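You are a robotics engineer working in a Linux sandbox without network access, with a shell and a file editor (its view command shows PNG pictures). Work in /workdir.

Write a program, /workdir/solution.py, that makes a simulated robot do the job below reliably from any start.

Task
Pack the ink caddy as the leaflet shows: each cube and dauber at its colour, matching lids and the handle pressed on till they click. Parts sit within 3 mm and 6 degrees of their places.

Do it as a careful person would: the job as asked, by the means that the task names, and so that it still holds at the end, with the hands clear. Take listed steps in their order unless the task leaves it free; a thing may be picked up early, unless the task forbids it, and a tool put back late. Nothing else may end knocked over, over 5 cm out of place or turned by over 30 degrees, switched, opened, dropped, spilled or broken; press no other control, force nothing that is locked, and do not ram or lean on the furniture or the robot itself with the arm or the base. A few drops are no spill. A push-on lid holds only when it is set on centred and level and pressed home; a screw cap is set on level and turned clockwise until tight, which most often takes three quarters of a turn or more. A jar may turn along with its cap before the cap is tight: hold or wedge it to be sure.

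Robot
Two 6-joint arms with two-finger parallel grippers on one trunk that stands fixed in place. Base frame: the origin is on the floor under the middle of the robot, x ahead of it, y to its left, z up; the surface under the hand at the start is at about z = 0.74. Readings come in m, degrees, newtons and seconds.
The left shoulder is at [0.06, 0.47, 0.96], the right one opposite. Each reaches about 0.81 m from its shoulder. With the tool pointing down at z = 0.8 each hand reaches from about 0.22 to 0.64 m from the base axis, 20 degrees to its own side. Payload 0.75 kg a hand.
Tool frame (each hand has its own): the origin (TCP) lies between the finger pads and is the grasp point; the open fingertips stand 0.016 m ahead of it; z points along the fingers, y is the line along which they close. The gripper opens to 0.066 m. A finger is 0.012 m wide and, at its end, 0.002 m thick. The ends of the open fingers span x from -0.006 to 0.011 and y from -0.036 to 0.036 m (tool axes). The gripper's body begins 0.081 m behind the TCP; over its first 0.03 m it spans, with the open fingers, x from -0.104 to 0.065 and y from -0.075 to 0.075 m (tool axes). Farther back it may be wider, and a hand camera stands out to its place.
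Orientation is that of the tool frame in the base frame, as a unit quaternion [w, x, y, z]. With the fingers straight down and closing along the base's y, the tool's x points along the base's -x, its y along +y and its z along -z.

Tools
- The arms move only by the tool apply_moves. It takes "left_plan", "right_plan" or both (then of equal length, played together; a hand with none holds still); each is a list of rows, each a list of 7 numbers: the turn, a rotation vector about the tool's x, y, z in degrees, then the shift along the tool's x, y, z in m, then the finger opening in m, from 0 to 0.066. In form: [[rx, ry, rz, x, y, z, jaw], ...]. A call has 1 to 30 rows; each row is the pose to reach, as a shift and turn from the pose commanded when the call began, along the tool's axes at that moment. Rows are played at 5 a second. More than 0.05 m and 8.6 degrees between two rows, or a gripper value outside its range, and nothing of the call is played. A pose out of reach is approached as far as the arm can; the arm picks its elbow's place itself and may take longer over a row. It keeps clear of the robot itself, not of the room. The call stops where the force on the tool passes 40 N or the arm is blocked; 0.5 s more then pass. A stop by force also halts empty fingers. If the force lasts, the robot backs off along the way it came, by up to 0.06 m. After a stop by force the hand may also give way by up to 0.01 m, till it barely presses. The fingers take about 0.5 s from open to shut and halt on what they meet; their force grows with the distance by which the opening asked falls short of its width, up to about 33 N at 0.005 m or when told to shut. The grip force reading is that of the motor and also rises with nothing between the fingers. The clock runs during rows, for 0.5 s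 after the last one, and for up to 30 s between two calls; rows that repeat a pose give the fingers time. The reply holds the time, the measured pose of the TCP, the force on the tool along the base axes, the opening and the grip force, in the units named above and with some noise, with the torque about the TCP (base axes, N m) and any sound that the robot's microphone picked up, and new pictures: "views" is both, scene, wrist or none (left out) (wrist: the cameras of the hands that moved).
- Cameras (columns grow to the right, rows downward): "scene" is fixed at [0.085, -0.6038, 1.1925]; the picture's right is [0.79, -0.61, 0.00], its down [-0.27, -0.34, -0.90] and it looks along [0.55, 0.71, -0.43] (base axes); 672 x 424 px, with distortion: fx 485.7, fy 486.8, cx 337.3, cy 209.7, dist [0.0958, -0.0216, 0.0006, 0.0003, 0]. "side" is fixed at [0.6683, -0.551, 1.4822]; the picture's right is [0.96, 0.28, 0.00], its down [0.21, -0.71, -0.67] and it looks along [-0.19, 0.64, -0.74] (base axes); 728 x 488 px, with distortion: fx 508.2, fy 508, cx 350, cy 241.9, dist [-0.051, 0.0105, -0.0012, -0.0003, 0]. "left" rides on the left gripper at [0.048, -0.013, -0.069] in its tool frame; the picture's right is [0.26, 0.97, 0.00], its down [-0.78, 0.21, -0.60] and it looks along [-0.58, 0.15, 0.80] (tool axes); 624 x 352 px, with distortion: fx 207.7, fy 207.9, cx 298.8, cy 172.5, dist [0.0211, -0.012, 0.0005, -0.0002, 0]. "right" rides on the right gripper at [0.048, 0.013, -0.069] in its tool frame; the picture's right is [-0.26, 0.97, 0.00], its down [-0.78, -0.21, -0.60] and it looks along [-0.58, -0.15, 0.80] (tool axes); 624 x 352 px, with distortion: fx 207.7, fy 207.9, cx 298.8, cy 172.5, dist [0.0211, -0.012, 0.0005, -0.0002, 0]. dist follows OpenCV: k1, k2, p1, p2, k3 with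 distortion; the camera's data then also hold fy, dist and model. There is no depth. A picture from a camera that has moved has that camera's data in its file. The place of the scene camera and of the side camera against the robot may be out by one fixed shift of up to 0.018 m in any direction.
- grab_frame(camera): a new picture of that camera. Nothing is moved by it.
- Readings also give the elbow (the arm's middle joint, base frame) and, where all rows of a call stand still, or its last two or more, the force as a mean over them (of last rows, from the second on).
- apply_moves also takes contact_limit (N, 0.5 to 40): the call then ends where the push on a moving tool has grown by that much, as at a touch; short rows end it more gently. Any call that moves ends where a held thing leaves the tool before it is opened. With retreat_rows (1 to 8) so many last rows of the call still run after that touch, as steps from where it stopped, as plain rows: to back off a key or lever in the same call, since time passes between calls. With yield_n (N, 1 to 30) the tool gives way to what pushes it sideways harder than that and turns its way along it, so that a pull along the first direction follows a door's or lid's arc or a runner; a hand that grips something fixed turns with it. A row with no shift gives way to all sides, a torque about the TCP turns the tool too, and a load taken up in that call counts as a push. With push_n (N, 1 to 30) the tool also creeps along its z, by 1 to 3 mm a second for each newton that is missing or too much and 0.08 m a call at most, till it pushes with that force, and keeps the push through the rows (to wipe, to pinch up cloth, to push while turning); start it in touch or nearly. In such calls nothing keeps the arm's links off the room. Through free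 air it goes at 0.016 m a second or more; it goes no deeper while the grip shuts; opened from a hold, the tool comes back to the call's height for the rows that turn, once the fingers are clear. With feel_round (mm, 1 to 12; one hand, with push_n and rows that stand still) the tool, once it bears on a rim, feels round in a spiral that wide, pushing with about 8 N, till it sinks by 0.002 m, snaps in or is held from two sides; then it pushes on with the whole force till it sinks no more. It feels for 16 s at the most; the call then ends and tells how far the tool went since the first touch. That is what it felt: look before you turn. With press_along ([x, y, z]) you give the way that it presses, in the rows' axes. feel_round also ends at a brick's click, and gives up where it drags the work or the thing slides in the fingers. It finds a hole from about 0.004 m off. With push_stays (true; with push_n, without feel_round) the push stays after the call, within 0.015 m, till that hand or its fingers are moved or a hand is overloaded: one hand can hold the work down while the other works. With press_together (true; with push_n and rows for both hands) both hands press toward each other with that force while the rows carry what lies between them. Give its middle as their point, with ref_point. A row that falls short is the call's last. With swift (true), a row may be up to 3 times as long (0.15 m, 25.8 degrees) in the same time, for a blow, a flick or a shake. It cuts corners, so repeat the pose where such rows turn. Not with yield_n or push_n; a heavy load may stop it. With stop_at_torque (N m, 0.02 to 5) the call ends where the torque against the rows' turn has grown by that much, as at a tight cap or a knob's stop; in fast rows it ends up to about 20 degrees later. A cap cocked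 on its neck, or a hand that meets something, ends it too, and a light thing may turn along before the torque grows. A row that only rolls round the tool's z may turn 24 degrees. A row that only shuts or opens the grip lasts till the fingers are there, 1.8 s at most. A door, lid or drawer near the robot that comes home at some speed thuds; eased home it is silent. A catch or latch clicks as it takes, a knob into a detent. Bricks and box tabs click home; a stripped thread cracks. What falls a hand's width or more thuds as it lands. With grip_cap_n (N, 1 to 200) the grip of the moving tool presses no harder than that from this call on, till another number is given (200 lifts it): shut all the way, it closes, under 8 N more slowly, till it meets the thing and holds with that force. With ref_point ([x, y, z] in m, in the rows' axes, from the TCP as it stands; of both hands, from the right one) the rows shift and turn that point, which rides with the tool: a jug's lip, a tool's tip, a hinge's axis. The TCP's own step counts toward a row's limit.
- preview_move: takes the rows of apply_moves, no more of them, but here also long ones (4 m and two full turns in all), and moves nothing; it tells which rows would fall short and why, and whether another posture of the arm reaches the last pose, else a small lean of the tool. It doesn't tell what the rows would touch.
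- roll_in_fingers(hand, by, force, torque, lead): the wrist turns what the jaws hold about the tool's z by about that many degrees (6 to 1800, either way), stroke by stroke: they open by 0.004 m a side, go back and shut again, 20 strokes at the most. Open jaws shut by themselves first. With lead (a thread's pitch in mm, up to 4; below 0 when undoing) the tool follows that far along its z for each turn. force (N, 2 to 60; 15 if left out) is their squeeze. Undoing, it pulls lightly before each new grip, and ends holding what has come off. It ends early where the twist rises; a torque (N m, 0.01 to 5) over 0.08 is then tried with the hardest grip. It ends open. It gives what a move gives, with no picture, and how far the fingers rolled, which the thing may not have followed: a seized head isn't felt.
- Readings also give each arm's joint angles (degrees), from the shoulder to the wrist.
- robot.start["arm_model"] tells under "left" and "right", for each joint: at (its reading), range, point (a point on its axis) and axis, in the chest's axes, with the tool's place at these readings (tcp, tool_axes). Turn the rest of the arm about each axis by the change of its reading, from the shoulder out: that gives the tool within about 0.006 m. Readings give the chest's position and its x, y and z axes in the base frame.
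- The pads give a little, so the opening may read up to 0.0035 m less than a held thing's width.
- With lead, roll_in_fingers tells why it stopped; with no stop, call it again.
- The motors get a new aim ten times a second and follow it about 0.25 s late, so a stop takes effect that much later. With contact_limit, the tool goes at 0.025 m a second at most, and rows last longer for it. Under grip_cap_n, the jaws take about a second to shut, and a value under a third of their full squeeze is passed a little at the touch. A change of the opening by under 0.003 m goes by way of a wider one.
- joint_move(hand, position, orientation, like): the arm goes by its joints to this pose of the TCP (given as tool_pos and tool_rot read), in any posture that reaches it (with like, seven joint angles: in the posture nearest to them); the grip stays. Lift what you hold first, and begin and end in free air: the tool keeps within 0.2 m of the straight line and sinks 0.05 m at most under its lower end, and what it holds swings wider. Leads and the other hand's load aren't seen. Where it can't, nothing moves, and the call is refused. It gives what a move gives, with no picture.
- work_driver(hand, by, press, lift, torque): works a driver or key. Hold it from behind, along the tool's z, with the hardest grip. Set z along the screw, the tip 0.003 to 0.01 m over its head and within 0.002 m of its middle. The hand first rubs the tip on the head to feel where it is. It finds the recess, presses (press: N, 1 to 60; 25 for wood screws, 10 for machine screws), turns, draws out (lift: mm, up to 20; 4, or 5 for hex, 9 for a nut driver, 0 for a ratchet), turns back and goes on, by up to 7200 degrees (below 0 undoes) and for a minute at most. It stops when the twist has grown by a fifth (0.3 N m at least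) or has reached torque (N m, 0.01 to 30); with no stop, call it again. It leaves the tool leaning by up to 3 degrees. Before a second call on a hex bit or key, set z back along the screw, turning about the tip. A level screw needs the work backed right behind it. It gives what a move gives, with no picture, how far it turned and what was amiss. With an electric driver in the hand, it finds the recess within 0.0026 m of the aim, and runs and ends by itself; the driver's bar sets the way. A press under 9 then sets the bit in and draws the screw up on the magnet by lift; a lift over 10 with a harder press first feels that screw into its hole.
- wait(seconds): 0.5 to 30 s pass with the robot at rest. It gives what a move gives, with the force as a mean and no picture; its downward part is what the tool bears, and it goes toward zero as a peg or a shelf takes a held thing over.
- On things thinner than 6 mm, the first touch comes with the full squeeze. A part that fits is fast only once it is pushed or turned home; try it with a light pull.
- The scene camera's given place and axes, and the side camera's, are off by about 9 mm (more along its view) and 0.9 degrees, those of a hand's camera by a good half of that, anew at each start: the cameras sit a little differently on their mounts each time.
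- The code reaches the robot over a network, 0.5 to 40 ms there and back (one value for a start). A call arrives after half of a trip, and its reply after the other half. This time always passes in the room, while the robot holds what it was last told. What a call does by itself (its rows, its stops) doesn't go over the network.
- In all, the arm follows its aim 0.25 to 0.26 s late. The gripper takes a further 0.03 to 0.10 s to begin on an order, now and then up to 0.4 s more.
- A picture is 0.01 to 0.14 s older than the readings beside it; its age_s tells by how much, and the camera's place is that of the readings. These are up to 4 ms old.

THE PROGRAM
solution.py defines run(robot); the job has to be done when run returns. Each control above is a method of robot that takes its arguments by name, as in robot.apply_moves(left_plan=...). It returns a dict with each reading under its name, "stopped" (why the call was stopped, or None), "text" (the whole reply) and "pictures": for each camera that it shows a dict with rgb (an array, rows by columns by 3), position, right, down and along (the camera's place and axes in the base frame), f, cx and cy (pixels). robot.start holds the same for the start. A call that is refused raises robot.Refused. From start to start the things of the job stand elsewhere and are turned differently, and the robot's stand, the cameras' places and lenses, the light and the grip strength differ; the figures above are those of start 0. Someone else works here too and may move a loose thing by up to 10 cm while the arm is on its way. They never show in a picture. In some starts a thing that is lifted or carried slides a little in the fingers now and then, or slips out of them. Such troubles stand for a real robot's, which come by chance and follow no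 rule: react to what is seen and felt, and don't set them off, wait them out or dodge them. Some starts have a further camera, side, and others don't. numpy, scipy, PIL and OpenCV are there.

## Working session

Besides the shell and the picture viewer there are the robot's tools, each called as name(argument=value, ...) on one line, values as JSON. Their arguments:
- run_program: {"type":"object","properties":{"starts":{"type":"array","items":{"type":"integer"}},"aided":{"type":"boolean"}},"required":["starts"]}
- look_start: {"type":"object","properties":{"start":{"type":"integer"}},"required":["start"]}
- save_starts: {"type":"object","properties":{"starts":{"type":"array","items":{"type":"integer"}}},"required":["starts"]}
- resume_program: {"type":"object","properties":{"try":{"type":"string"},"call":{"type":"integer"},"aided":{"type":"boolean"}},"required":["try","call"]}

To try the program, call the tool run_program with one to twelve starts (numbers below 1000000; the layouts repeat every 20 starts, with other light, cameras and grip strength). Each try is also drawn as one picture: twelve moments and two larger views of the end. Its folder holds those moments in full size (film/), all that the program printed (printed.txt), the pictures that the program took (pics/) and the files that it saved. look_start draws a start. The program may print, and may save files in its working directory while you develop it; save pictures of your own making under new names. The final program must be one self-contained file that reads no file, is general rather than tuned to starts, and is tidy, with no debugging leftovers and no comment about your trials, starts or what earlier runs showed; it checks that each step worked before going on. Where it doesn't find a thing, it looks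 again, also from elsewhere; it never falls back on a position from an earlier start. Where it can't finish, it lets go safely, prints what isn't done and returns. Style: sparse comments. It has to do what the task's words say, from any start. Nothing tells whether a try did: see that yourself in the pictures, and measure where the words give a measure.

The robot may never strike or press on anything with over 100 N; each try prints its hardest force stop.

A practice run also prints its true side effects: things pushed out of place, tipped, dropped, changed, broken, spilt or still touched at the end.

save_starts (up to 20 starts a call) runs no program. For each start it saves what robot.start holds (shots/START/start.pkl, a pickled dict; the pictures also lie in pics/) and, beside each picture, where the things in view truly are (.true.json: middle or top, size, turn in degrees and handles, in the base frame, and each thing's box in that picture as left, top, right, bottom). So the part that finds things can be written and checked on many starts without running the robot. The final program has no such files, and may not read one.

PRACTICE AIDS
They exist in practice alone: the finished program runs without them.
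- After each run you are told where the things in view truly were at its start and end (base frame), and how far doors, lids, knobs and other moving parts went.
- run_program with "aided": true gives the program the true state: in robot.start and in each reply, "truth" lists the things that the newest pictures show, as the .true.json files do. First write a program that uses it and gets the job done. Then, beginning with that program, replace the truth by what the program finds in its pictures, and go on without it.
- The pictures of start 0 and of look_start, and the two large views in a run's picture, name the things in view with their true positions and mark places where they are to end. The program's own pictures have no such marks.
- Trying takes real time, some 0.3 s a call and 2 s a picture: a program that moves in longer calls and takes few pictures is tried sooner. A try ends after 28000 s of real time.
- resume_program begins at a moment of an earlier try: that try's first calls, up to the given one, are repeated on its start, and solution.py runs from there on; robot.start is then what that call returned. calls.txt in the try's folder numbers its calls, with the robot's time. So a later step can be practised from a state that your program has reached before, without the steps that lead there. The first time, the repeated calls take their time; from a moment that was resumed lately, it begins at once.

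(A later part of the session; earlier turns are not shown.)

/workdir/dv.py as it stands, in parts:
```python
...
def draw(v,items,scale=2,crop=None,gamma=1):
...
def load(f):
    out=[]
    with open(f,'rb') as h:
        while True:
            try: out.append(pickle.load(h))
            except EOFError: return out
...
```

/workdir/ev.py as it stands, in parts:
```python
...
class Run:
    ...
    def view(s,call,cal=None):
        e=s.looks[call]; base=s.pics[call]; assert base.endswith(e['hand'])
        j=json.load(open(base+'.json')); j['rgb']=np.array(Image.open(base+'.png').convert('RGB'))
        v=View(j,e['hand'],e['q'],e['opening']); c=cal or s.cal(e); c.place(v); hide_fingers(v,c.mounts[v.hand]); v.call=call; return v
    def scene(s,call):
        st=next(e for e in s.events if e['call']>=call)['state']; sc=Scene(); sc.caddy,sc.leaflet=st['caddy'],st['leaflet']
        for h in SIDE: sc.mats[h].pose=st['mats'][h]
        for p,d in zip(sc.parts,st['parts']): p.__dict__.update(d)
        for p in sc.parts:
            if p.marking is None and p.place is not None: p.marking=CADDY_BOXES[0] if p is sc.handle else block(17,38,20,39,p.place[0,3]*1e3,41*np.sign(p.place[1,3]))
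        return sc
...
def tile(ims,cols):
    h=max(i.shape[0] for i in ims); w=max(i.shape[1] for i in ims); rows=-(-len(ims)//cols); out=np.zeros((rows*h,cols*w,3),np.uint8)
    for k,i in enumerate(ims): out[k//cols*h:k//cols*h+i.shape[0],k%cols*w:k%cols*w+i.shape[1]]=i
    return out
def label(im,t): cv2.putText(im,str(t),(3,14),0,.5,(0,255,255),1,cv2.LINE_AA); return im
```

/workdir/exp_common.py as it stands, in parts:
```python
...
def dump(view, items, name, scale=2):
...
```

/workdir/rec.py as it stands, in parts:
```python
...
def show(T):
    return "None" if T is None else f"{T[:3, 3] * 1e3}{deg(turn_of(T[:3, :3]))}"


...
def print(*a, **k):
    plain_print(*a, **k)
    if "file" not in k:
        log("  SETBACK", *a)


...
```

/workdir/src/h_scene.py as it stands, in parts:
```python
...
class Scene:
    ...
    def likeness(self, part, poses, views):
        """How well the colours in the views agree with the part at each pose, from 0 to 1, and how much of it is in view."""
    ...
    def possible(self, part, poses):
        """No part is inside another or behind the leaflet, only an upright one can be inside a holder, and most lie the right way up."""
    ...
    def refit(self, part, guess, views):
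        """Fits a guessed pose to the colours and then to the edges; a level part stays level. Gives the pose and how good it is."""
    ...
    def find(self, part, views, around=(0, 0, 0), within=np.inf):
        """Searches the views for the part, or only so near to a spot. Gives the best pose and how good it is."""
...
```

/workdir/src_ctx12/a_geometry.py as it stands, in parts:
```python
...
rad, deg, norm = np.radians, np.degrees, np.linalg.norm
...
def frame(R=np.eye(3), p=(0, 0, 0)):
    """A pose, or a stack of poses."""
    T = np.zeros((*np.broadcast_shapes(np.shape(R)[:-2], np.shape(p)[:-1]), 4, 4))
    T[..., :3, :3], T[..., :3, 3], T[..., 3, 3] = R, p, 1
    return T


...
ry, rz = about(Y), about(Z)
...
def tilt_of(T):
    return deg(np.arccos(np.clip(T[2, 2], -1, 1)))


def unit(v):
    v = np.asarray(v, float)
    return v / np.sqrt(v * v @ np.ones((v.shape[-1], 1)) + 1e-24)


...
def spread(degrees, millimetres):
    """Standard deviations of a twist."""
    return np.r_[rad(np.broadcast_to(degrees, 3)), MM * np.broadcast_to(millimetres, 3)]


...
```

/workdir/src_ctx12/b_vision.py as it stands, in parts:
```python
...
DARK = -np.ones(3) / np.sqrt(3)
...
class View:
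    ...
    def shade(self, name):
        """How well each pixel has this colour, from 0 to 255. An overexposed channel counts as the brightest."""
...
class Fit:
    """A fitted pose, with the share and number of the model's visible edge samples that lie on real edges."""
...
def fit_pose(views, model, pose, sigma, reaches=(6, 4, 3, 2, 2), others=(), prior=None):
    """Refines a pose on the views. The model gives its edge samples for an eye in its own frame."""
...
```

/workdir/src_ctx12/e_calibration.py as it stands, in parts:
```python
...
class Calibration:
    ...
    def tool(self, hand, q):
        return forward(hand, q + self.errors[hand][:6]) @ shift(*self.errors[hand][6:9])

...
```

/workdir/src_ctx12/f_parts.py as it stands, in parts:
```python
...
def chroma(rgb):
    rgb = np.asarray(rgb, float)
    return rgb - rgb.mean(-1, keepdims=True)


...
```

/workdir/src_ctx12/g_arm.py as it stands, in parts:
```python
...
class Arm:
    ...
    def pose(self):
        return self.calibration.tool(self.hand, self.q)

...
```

View /workdir/runs/033_start65/film.png

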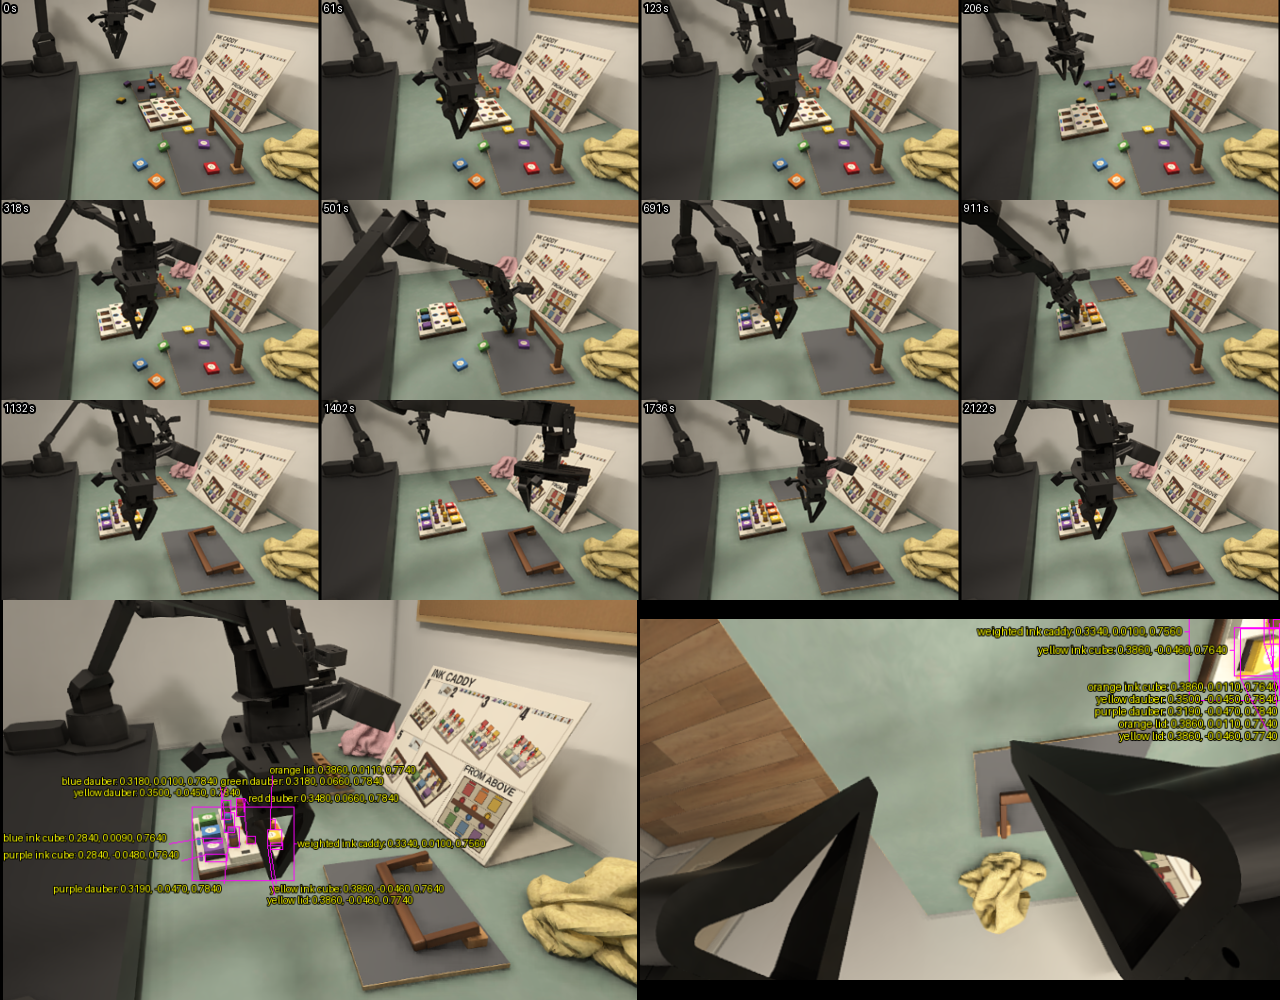

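```bash
cd /workdir && export OMP_NUM_THREADS=1 && cat > z8.py <<'E'
from ev import *
r=Run('033_start65'); ims=[]
for c in [c for c in r.looks if 489<c<545]:
    v=r.view(c); sc=r.scene(c); h=sc.handle
    t=time.time(); pose,score=sc.find(h,[v])
    print(c,v.hand,v.tool[:3,3]*1e3,round(score,2),None if pose is None else (show(pose),round(tilt_of(pose))),round(time.time()-t,1))
    if len(ims)<8: ims.append(label(draw(v,[(h.edges,pose)] if pose is not None else [],1.4,None,.8),f"{c} {score:.2f}"))
cv2.imwrite('v/a.png',tile(ims,2))
E
python z8.py
```

```text
491 right [ 339.54 -403.13  942.77] 0.19 ('[ 454.41 -254.37  757.24] [72.65 63.78 63.79]', 90) 2.1
493 right [ 328.37 -345.2   944.06] 0.26 ('[ 611.72 -306.93  756.61] [ 66.4  -73.56 -73.49]', 90) 2.9
495 right [ 593.91 -324.38  902.68] 0.27 ('[ 543.25 -236.71  748.94] [-0.  -0.  82.1]', 0) 1.6
497 right [ 344.94 -534.83  948.33] 0.2 ('[ 419.79 -679.35  739.9 ] [-0.01  0.   92.39]', 0) 7.3
499 right [ 454.54 -356.52  943.3 ] 0.18 ('[ 609.51 -307.4   756.48] [ 65.5  -74.89 -74.93]', 90) 3.1
501 right [ 486.9  -541.99  945.19] 0.14 ('[ 447.55 -262.61  756.17] [72.53 63.94 64.02]', 90) 6.2
503 right [ 556.55 -360.25  944.4 ] 0.23 ('[ 521.79 -304.21  748.88] [ 0.03  0.09 82.23]', 0) 2.2
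505 right [ 512.91 -304.82  906.89] 0.15 ('[ 500.45 -305.3   748.93] [-0.01  0.02 82.49]', 0) 2.1
507 right [ 333.   -115.23  947.69] 0.25 ('[ 614.73 -299.75  755.22] [ 66.27 -73.87 -74.3 ]', 90) 1.0
509 right [ 593.52 -312.1   900.66] 0.23 ('[ 534.18 -306.92  748.84] [-0.01  0.04 86.24]', 0) 1.5
511 right [ 448.61 -156.19  947.08] 0.16 ('[ 454.7  -247.5   756.64] [72.71 63.6  63.62]', 90) 1.2
513 right [ 531.23 -166.86  934.87] 0.31 ('[ 502.54 -261.78  749.28] [ 0.    0.01 82.51]', 0) 2.4
515 right [ 494.45 -266.92  906.54] 0.2 ('[ 503.13 -240.08  748.94] [ 0.01 -0.01 82.2 ]', 0) 3.1
517 right [ 634.03 -289.09  928.37] 0.01 ('[ 602.96 -276.96  756.45] [ 24.55 113.84 113.84]', 90) 0.6
519 right [329.46 -33.3  948.24] 0.07 ('[332.7   -3.47 740.09] [ 0.02  0.   94.4 ]', 0) 1.3
522 left [493.86 101.04 936.28] 0.14 ('[ 514.83 -262.01  756.61] [ 21.2  116.03 116.06]', 90) 2.1
524 left [316.1  170.2  945.76] 0.08 ('[352.76  64.05 740.  ] [ -0.04  -0.04 124.58]', 0) 1.0
526 left [458.58 215.35 945.3 ] 0.42 ('[539.97 263.44 749.68] [ 0.03  0.07 90.33]', 0) 0.9
528 left [535.32 271.68 906.56] 0.2 ('[548.11 303.57 749.25] [-0.02  0.04 88.98]', 0) 2.6
530 left [593.91 250.3  935.36] 0.11 ('[688.6  109.14 740.47] [ 0.   -0.   61.12]', 0) 0.7
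532 left [320.77 408.36 944.83] 0.16 ('[501.18 318.1  750.08] [ 0.02 -0.03 90.67]', 0) 0.8
534 left [467.82 417.63 945.96] 0.2 ('[543.47 313.25 749.64] [ 0.01  0.02 90.34]', 0) 1.1
536 left [679.28 408.17 913.95] 0 None 0.0
538 left [610.57 386.86 935.45] 0 None 0.1
540 left [411.63 574.82 946.15] 0 None 0.0
542 left [569.19 565.23 944.17] 0.14 ('[570.43 363.07 740.06] [-0.01 -0.03 90.64]', 0) 1.2
```

View /workdir/v/a.png

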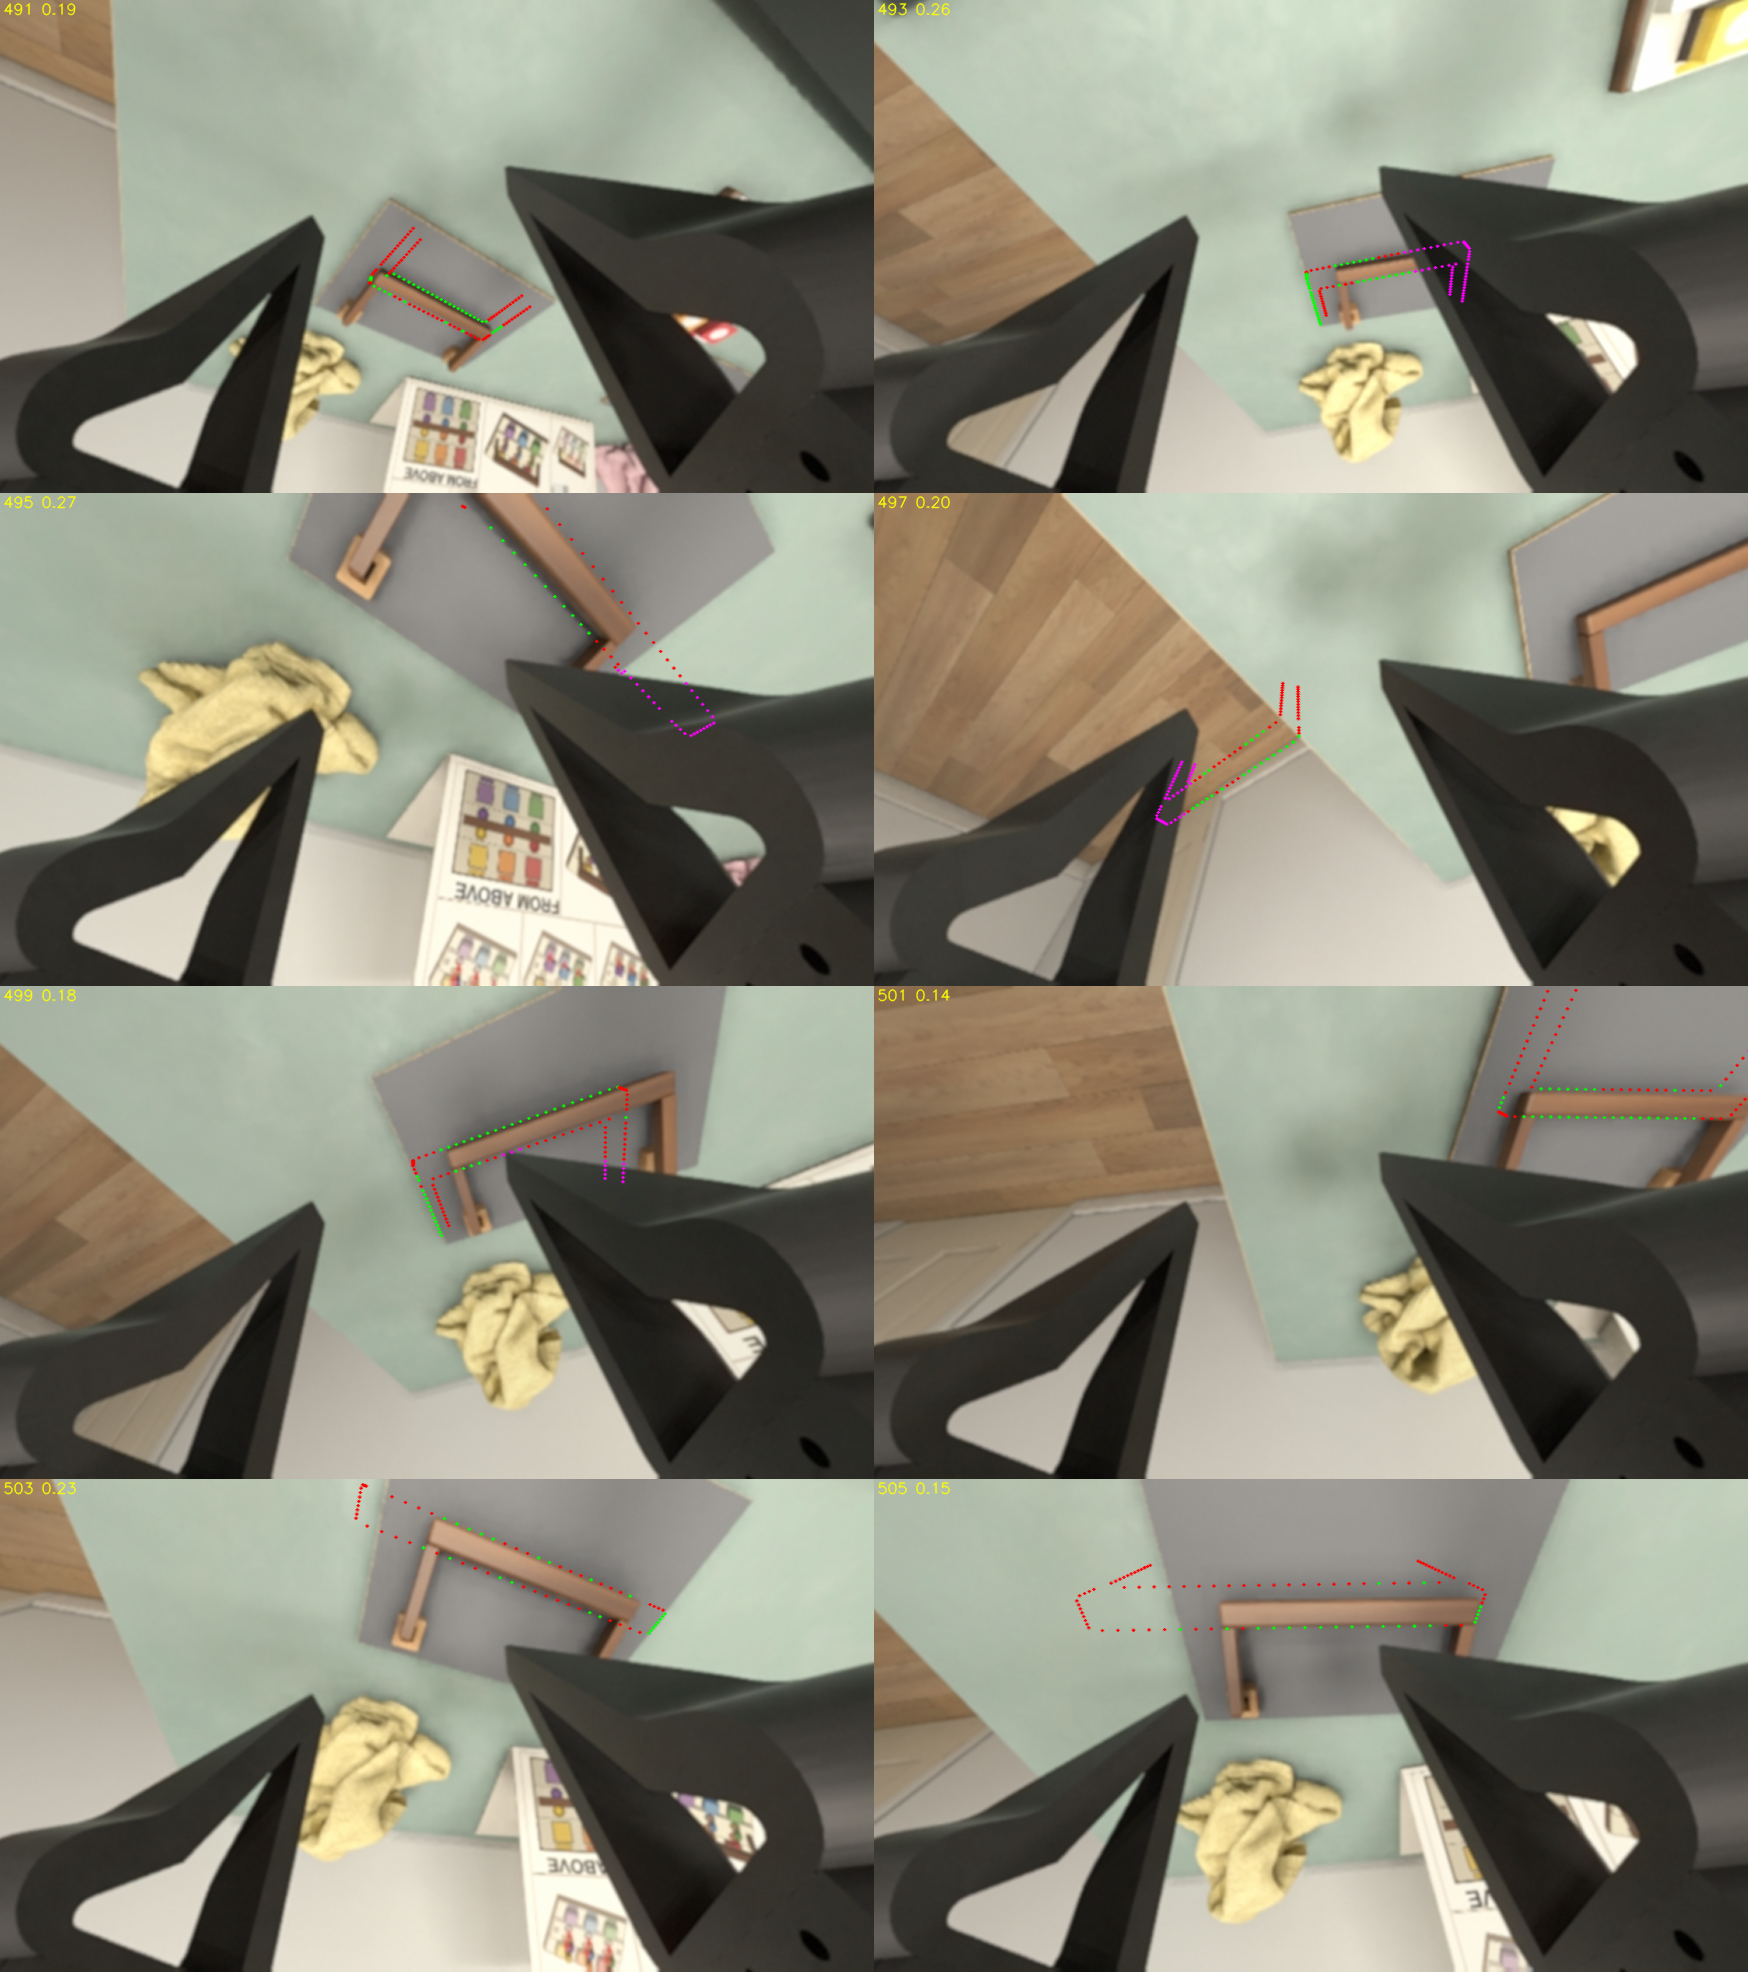

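```bash
cd /workdir && export OMP_NUM_THREADS=1 && cat > z9.py <<'E'
from ev import *
r=Run('033_start65'); sc=r.scene(503); h=sc.handle
vs=[r.view(c) for c in (495,499,503,505,509,513,515,497,491,493)]
best=Fit(None)
for y in np.arange(-.29,-.24,.008):
  for x in (.6,.61,.62):
    g=frame(rz(rad(172))@ry(rad(103))@rz(np.pi/2),(x,y,.771))
    f=fit_pose(vs[:7],h.edges,g,spread(6,10),(12,10,8,6,4,3,2,2))
    best=max(best,f,key=lambda f:f.count)
T=best.pose; print(best.share,show(T),tilt_of(T),T[2,:3]); pickle.dump(T,open('h65.pkl','wb'))
ims=[]
for v in vs:
    print(v.call,'likeness',sc.likeness(h,T[None],[v]),'possible',sc.possible(h,T[None]),'refit',round(sc.refit(h,T,[v])[1],2),v.white)
for v in vs[:4]:
    ims+=[draw(v,[(h.edges,T)],1.4,None,.8),cv2.resize(np.dstack([v.shade('walnut')&v.free]*3),None,fx=1.4,fy=1.4)]
cv2.imwrite('v/a.png',tile(ims,2))
E
python z9.py
```

```text
0.48055631895032525 [ 606.98 -283.38  780.9 ] [ 72.34 -86.79 -65.63] 103.58520093119819 [ 0.04  0.97 -0.23]
495 likeness (array([0.22]), array([0.55])) possible [0.26] refit 0.04 [257.82 241.76 210.82]
499 likeness (array([0.59]), array([1.])) possible [0.26] refit 0.29 [257.82 241.76 210.82]
503 likeness (array([0.41]), array([0.91])) possible [0.26] refit 0.16 [257.82 241.76 210.82]
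505 likeness (array([0.51]), array([0.86])) possible [0.26] refit 0.3 [257.82 241.76 210.82]
509 likeness (array([0.17]), array([0.49])) possible [0.26] refit 0.07 [257.82 241.76 210.82]
513 likeness (array([0.2]), array([0.95])) possible [0.26] refit 0.24 [257.82 241.76 210.82]
515 likeness (array([0.54]), array([1.])) possible [0.26] refit 0.37 [257.82 241.76 210.82]
497 likeness (array([0.61]), array([0.59])) possible [0.26] refit 0.2 [257.82 241.76 210.82]
491 likeness (array([0.58]), array([1.])) possible [0.26] refit 0.41 [257.82 241.76 210.82]
493 likeness (array([0.63]), array([0.54])) possible [0.26] refit 0.11 [257.82 241.76 210.82]
```

View /workdir/v/a.png

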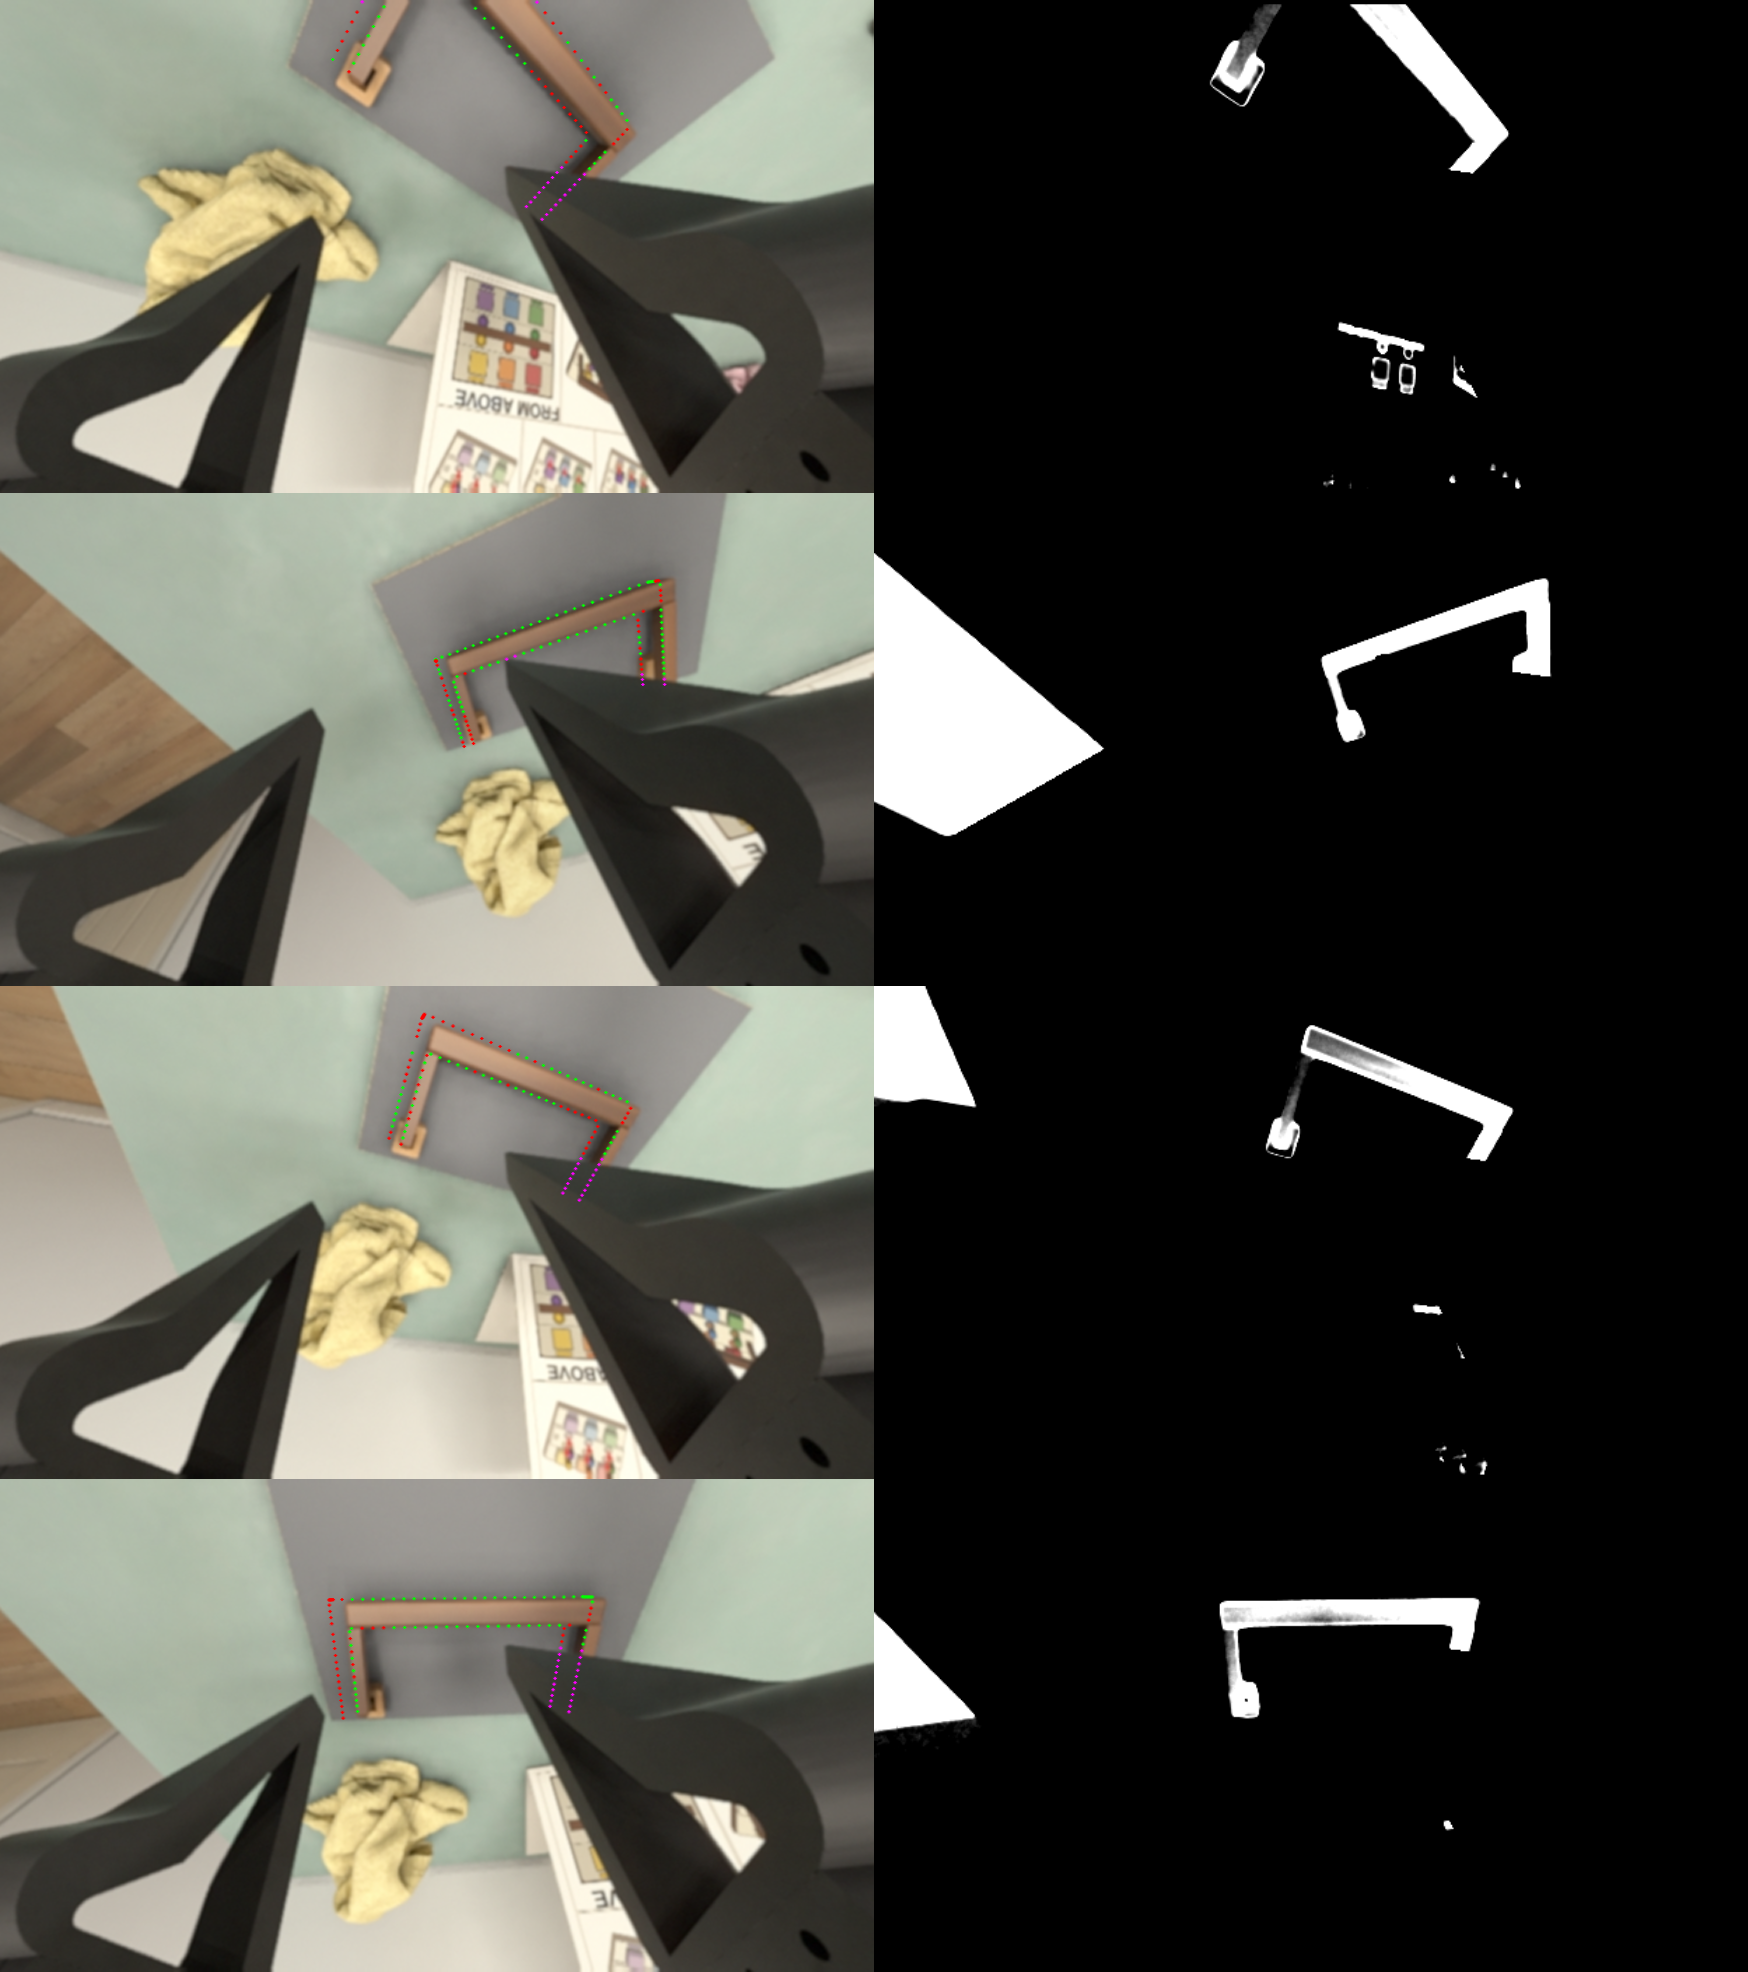

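```bash
cd /workdir && export OMP_NUM_THREADS=1 && cat b16.py; cat > z10.py <<'E'
from ev import *
r=Run('033_start65'); sc=r.scene(503); h=sc.handle
vs=[r.view(c) for c in (495,499,503,505,509,513,515,497,491,493)]
T0=pickle.load(open('h65.pkl','rb'))
for name,c in (('old',WALNUT),('chroma',unit(chroma((150,100,75)))),('mix',unit(unit(chroma((150,100,75)))+0.3*DARK)),('rg',unit((1,-.6,-.6)))):
    WALNUT=c
    f=fit_pose(vs[:7],h.edges,T0,spread(6,10),(12,10,8,6,4,3,2,2))
    print(name,c,round(f.share,2),show(f.pose),tilt_of(f.pose),f.pose[2,:3],[round(fit_pose([v],h.edges,f.pose,spread(2,3)).share,2) for v in vs])
    if name=='chroma': pickle.dump(f.pose,open('h65b.pkl','wb')); ims=[draw(v,[(h.edges,f.pose)],1.4,None,.8) for v in vs[:4]]
cv2.imwrite('v/a.png',tile(ims,2))
E
python z10.py
```

```text
from ev import *
import re
np.set_printoptions(precision=1,suppress=True,linewidth=200)
def one(folder):
    r=Run(folder); out=[]
    cs=[e for e in r.events if e['kind']=='look' and e['by']=='hover' and 'handle' in [a['load'] for a in e['state']['arms'].values()]]
    if not cs: return ''
    a,b=cs[:2]
    sc=r.scene(a['call']); h=sc.handle; v=r.view(a['call']); o=r.view(b['call']); hold=a['state']['arms'][a['hand']]['hold']
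    load=h.solids(v.tool@hold); seen=sc.follow_caddy(o,load); cad=sc.follow_caddy(v,load); o.pose=cad@inv(seen)@o.pose
    s=f"{folder} {a['hand'][0]} "
    for views in ([v],[o],[v,o]):
        f=h.fit(views,v.tool@hold,v.tool@shift(*TIP),spread([1.5,6,1.5],[2.5,.7,2.5])); t=twist_of(inv(v.tool@hold)@f.pose)*[57,57,57,1e3,1e3,1e3]
        s+=f"| {f.share:.2f} rot {t[0]:4.1f} {t[1]:4.1f} {t[2]:4.1f} foot {t[3]:4.1f} {t[4]:4.1f} {t[5]:4.1f} "
    L=open(r.folder+'/log.txt').read().split('advance handle 1')[1]; w=re.findall(r' work (\[.*?\]\[.*?\])',L)
    return s+' '.join(w[:2])
if __name__=='__main__':
    import multiprocessing as mp
    with mp.Pool(2) as p: print('\n'.join(filter(None,p.map(one,[f for f in sorted(os.listdir('runs')) if f[:3] in('027','028')],1))))
old [-0.2  -0.69 -0.69] 0.48 [ 606.96 -283.38  780.95] [ 72.35 -86.83 -65.59] 103.62885270354172 [ 0.04  0.97 -0.24] [np.float64(0.41), np.float64(0.61), np.float64(0.48), np.float64(0.61), np.float64(0.41), np.float64(0.45), np.float64(0.58), np.float64(0.44), np.float64(0.59), np.float64(0.44)]
chroma [ 0.77 -0.15 -0.62] 0.48 [ 606.96 -283.38  780.95] [ 72.35 -86.83 -65.59] 103.62885270354172 [ 0.04  0.97 -0.24] [np.float64(0.41), np.float64(0.61), np.float64(0.48), np.float64(0.61), np.float64(0.41), np.float64(0.45), np.float64(0.58), np.float64(0.44), np.float64(0.59), np.float64(0.44)]
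mix [ 0.57 -0.31 -0.76] 0.48 [ 606.96 -283.38  780.95] [ 72.35 -86.83 -65.59] 103.62885270354172 [ 0.04  0.97 -0.24] [np.float64(0.41), np.float64(0.61), np.float64(0.48), np.float64(0.61), np.float64(0.41), np.float64(0.45), np.float64(0.58), np.float64(0.44), np.float64(0.59), np.float64(0.44)]
rg [ 0.76 -0.46 -0.46] 0.48 [ 606.96 -283.38  780.95] [ 72.35 -86.83 -65.59] 103.62885270354172 [ 0.04  0.97 -0.24] [np.float64(0.41), np.float64(0.61), np.float64(0.48), np.float64(0.61), np.float64(0.41), np.float64(0.45), np.float64(0.58), np.float64(0.44), np.float64(0.59), np.float64(0.44)]
```

View /workdir/v/a.png

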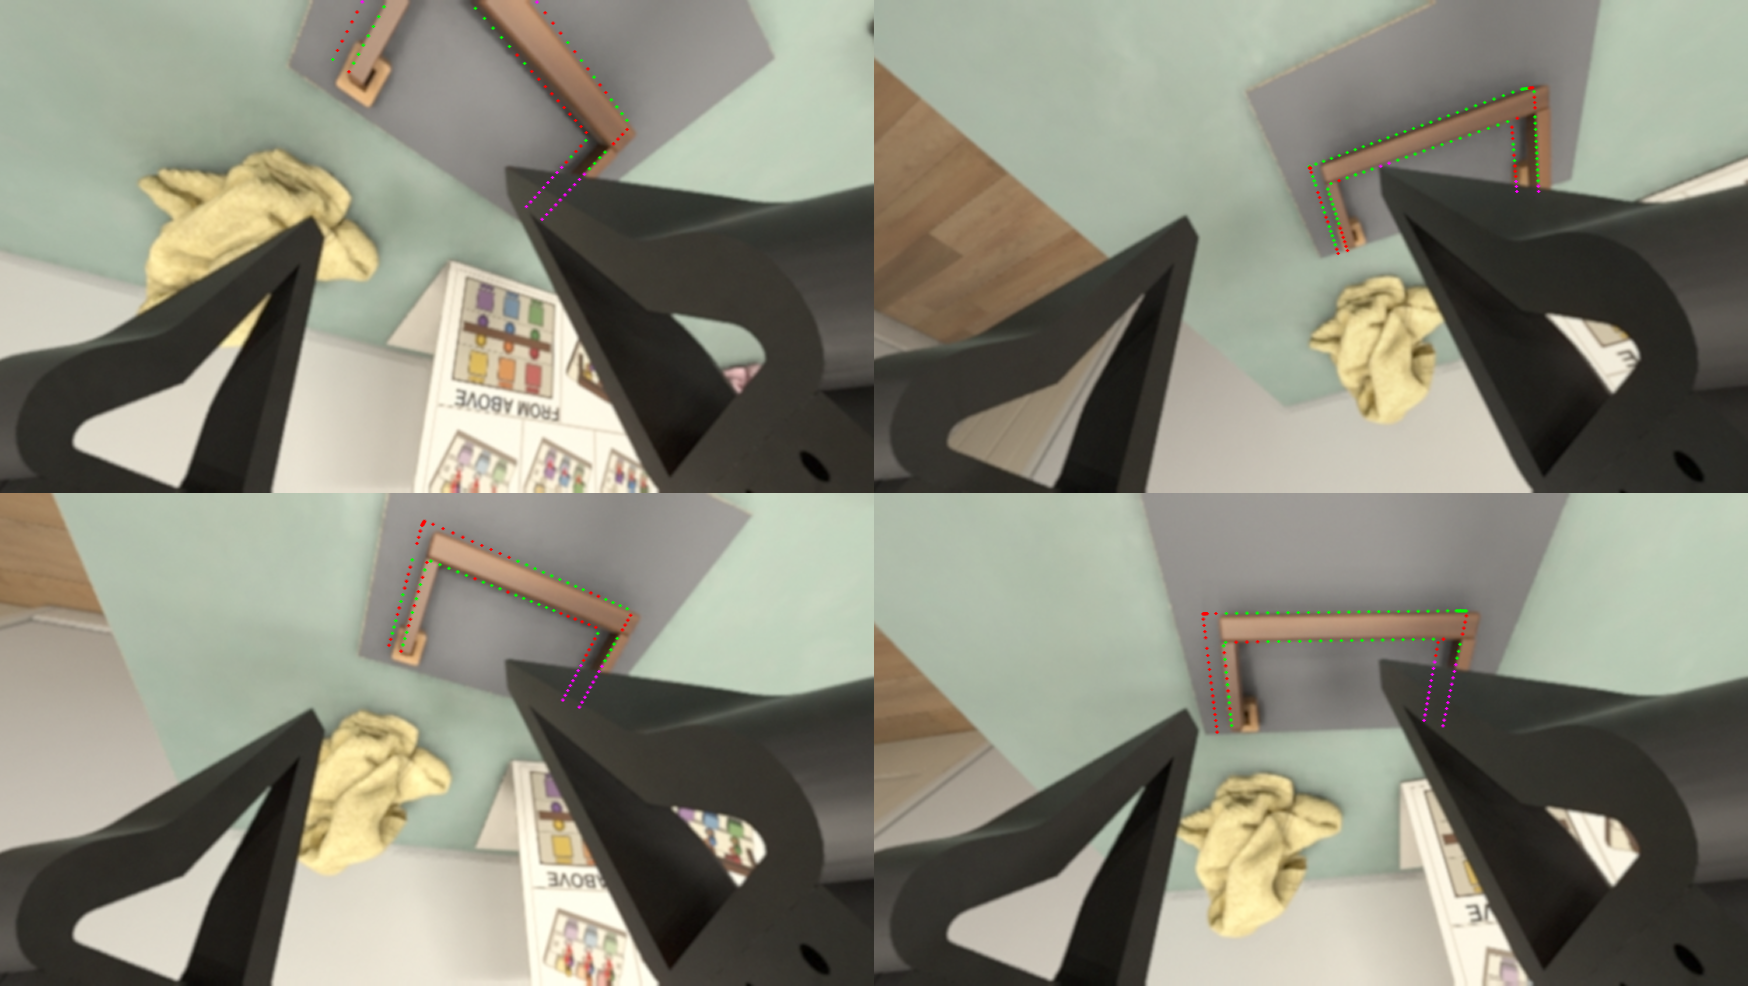

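```bash
cd /workdir && export OMP_NUM_THREADS=1 && sed -i 's/    WALNUT=c/    WALNUT[:]=c/; s/(.old.,WALNUT)/("old",WALNUT.copy())/; s/round(fit_pose(\[v\],h.edges,f.pose,spread(2,3)).share,2)/float(round(fit_pose([v],h.edges,f.pose,spread(2,3)).share,2))/' z10.py && python z10.py
```

```text
old [-0.2  -0.69 -0.69] 0.48 [ 606.96 -283.38  780.95] [ 72.35 -86.83 -65.59] 103.62885270354172 [ 0.04  0.97 -0.24] [0.41, 0.61, 0.48, 0.61, 0.41, 0.45, 0.58, 0.44, 0.59, 0.44]
chroma [ 0.77 -0.15 -0.62] 0.5 [ 609.2  -274.78  780.04] [ 76.19 -86.78 -66.69] 105.35312269682309 [-0.01  0.96 -0.26] [0.48, 0.6, 0.59, 0.69, 0.53, 0.52, 0.56, 0.57, 0.49, 0.48]
mix [ 0.57 -0.31 -0.76] 0.43 [ 607.77 -283.25  779.91] [ 75.35 -87.03 -65.74] 105.31647743533937 [ 0.01  0.96 -0.26] [0.45, 0.48, 0.43, 0.51, 0.46, 0.39, 0.5, 0.5, 0.48, 0.31]
rg [ 0.76 -0.46 -0.46] 0.54 [ 608.88 -274.76  780.98] [ 76.77 -87.3  -66.09] 106.14566412489522 [-0.01  0.96 -0.28] [0.49, 0.59, 0.53, 0.73, 0.51, 0.52, 0.64, 0.58, 0.61, 0.45]
```

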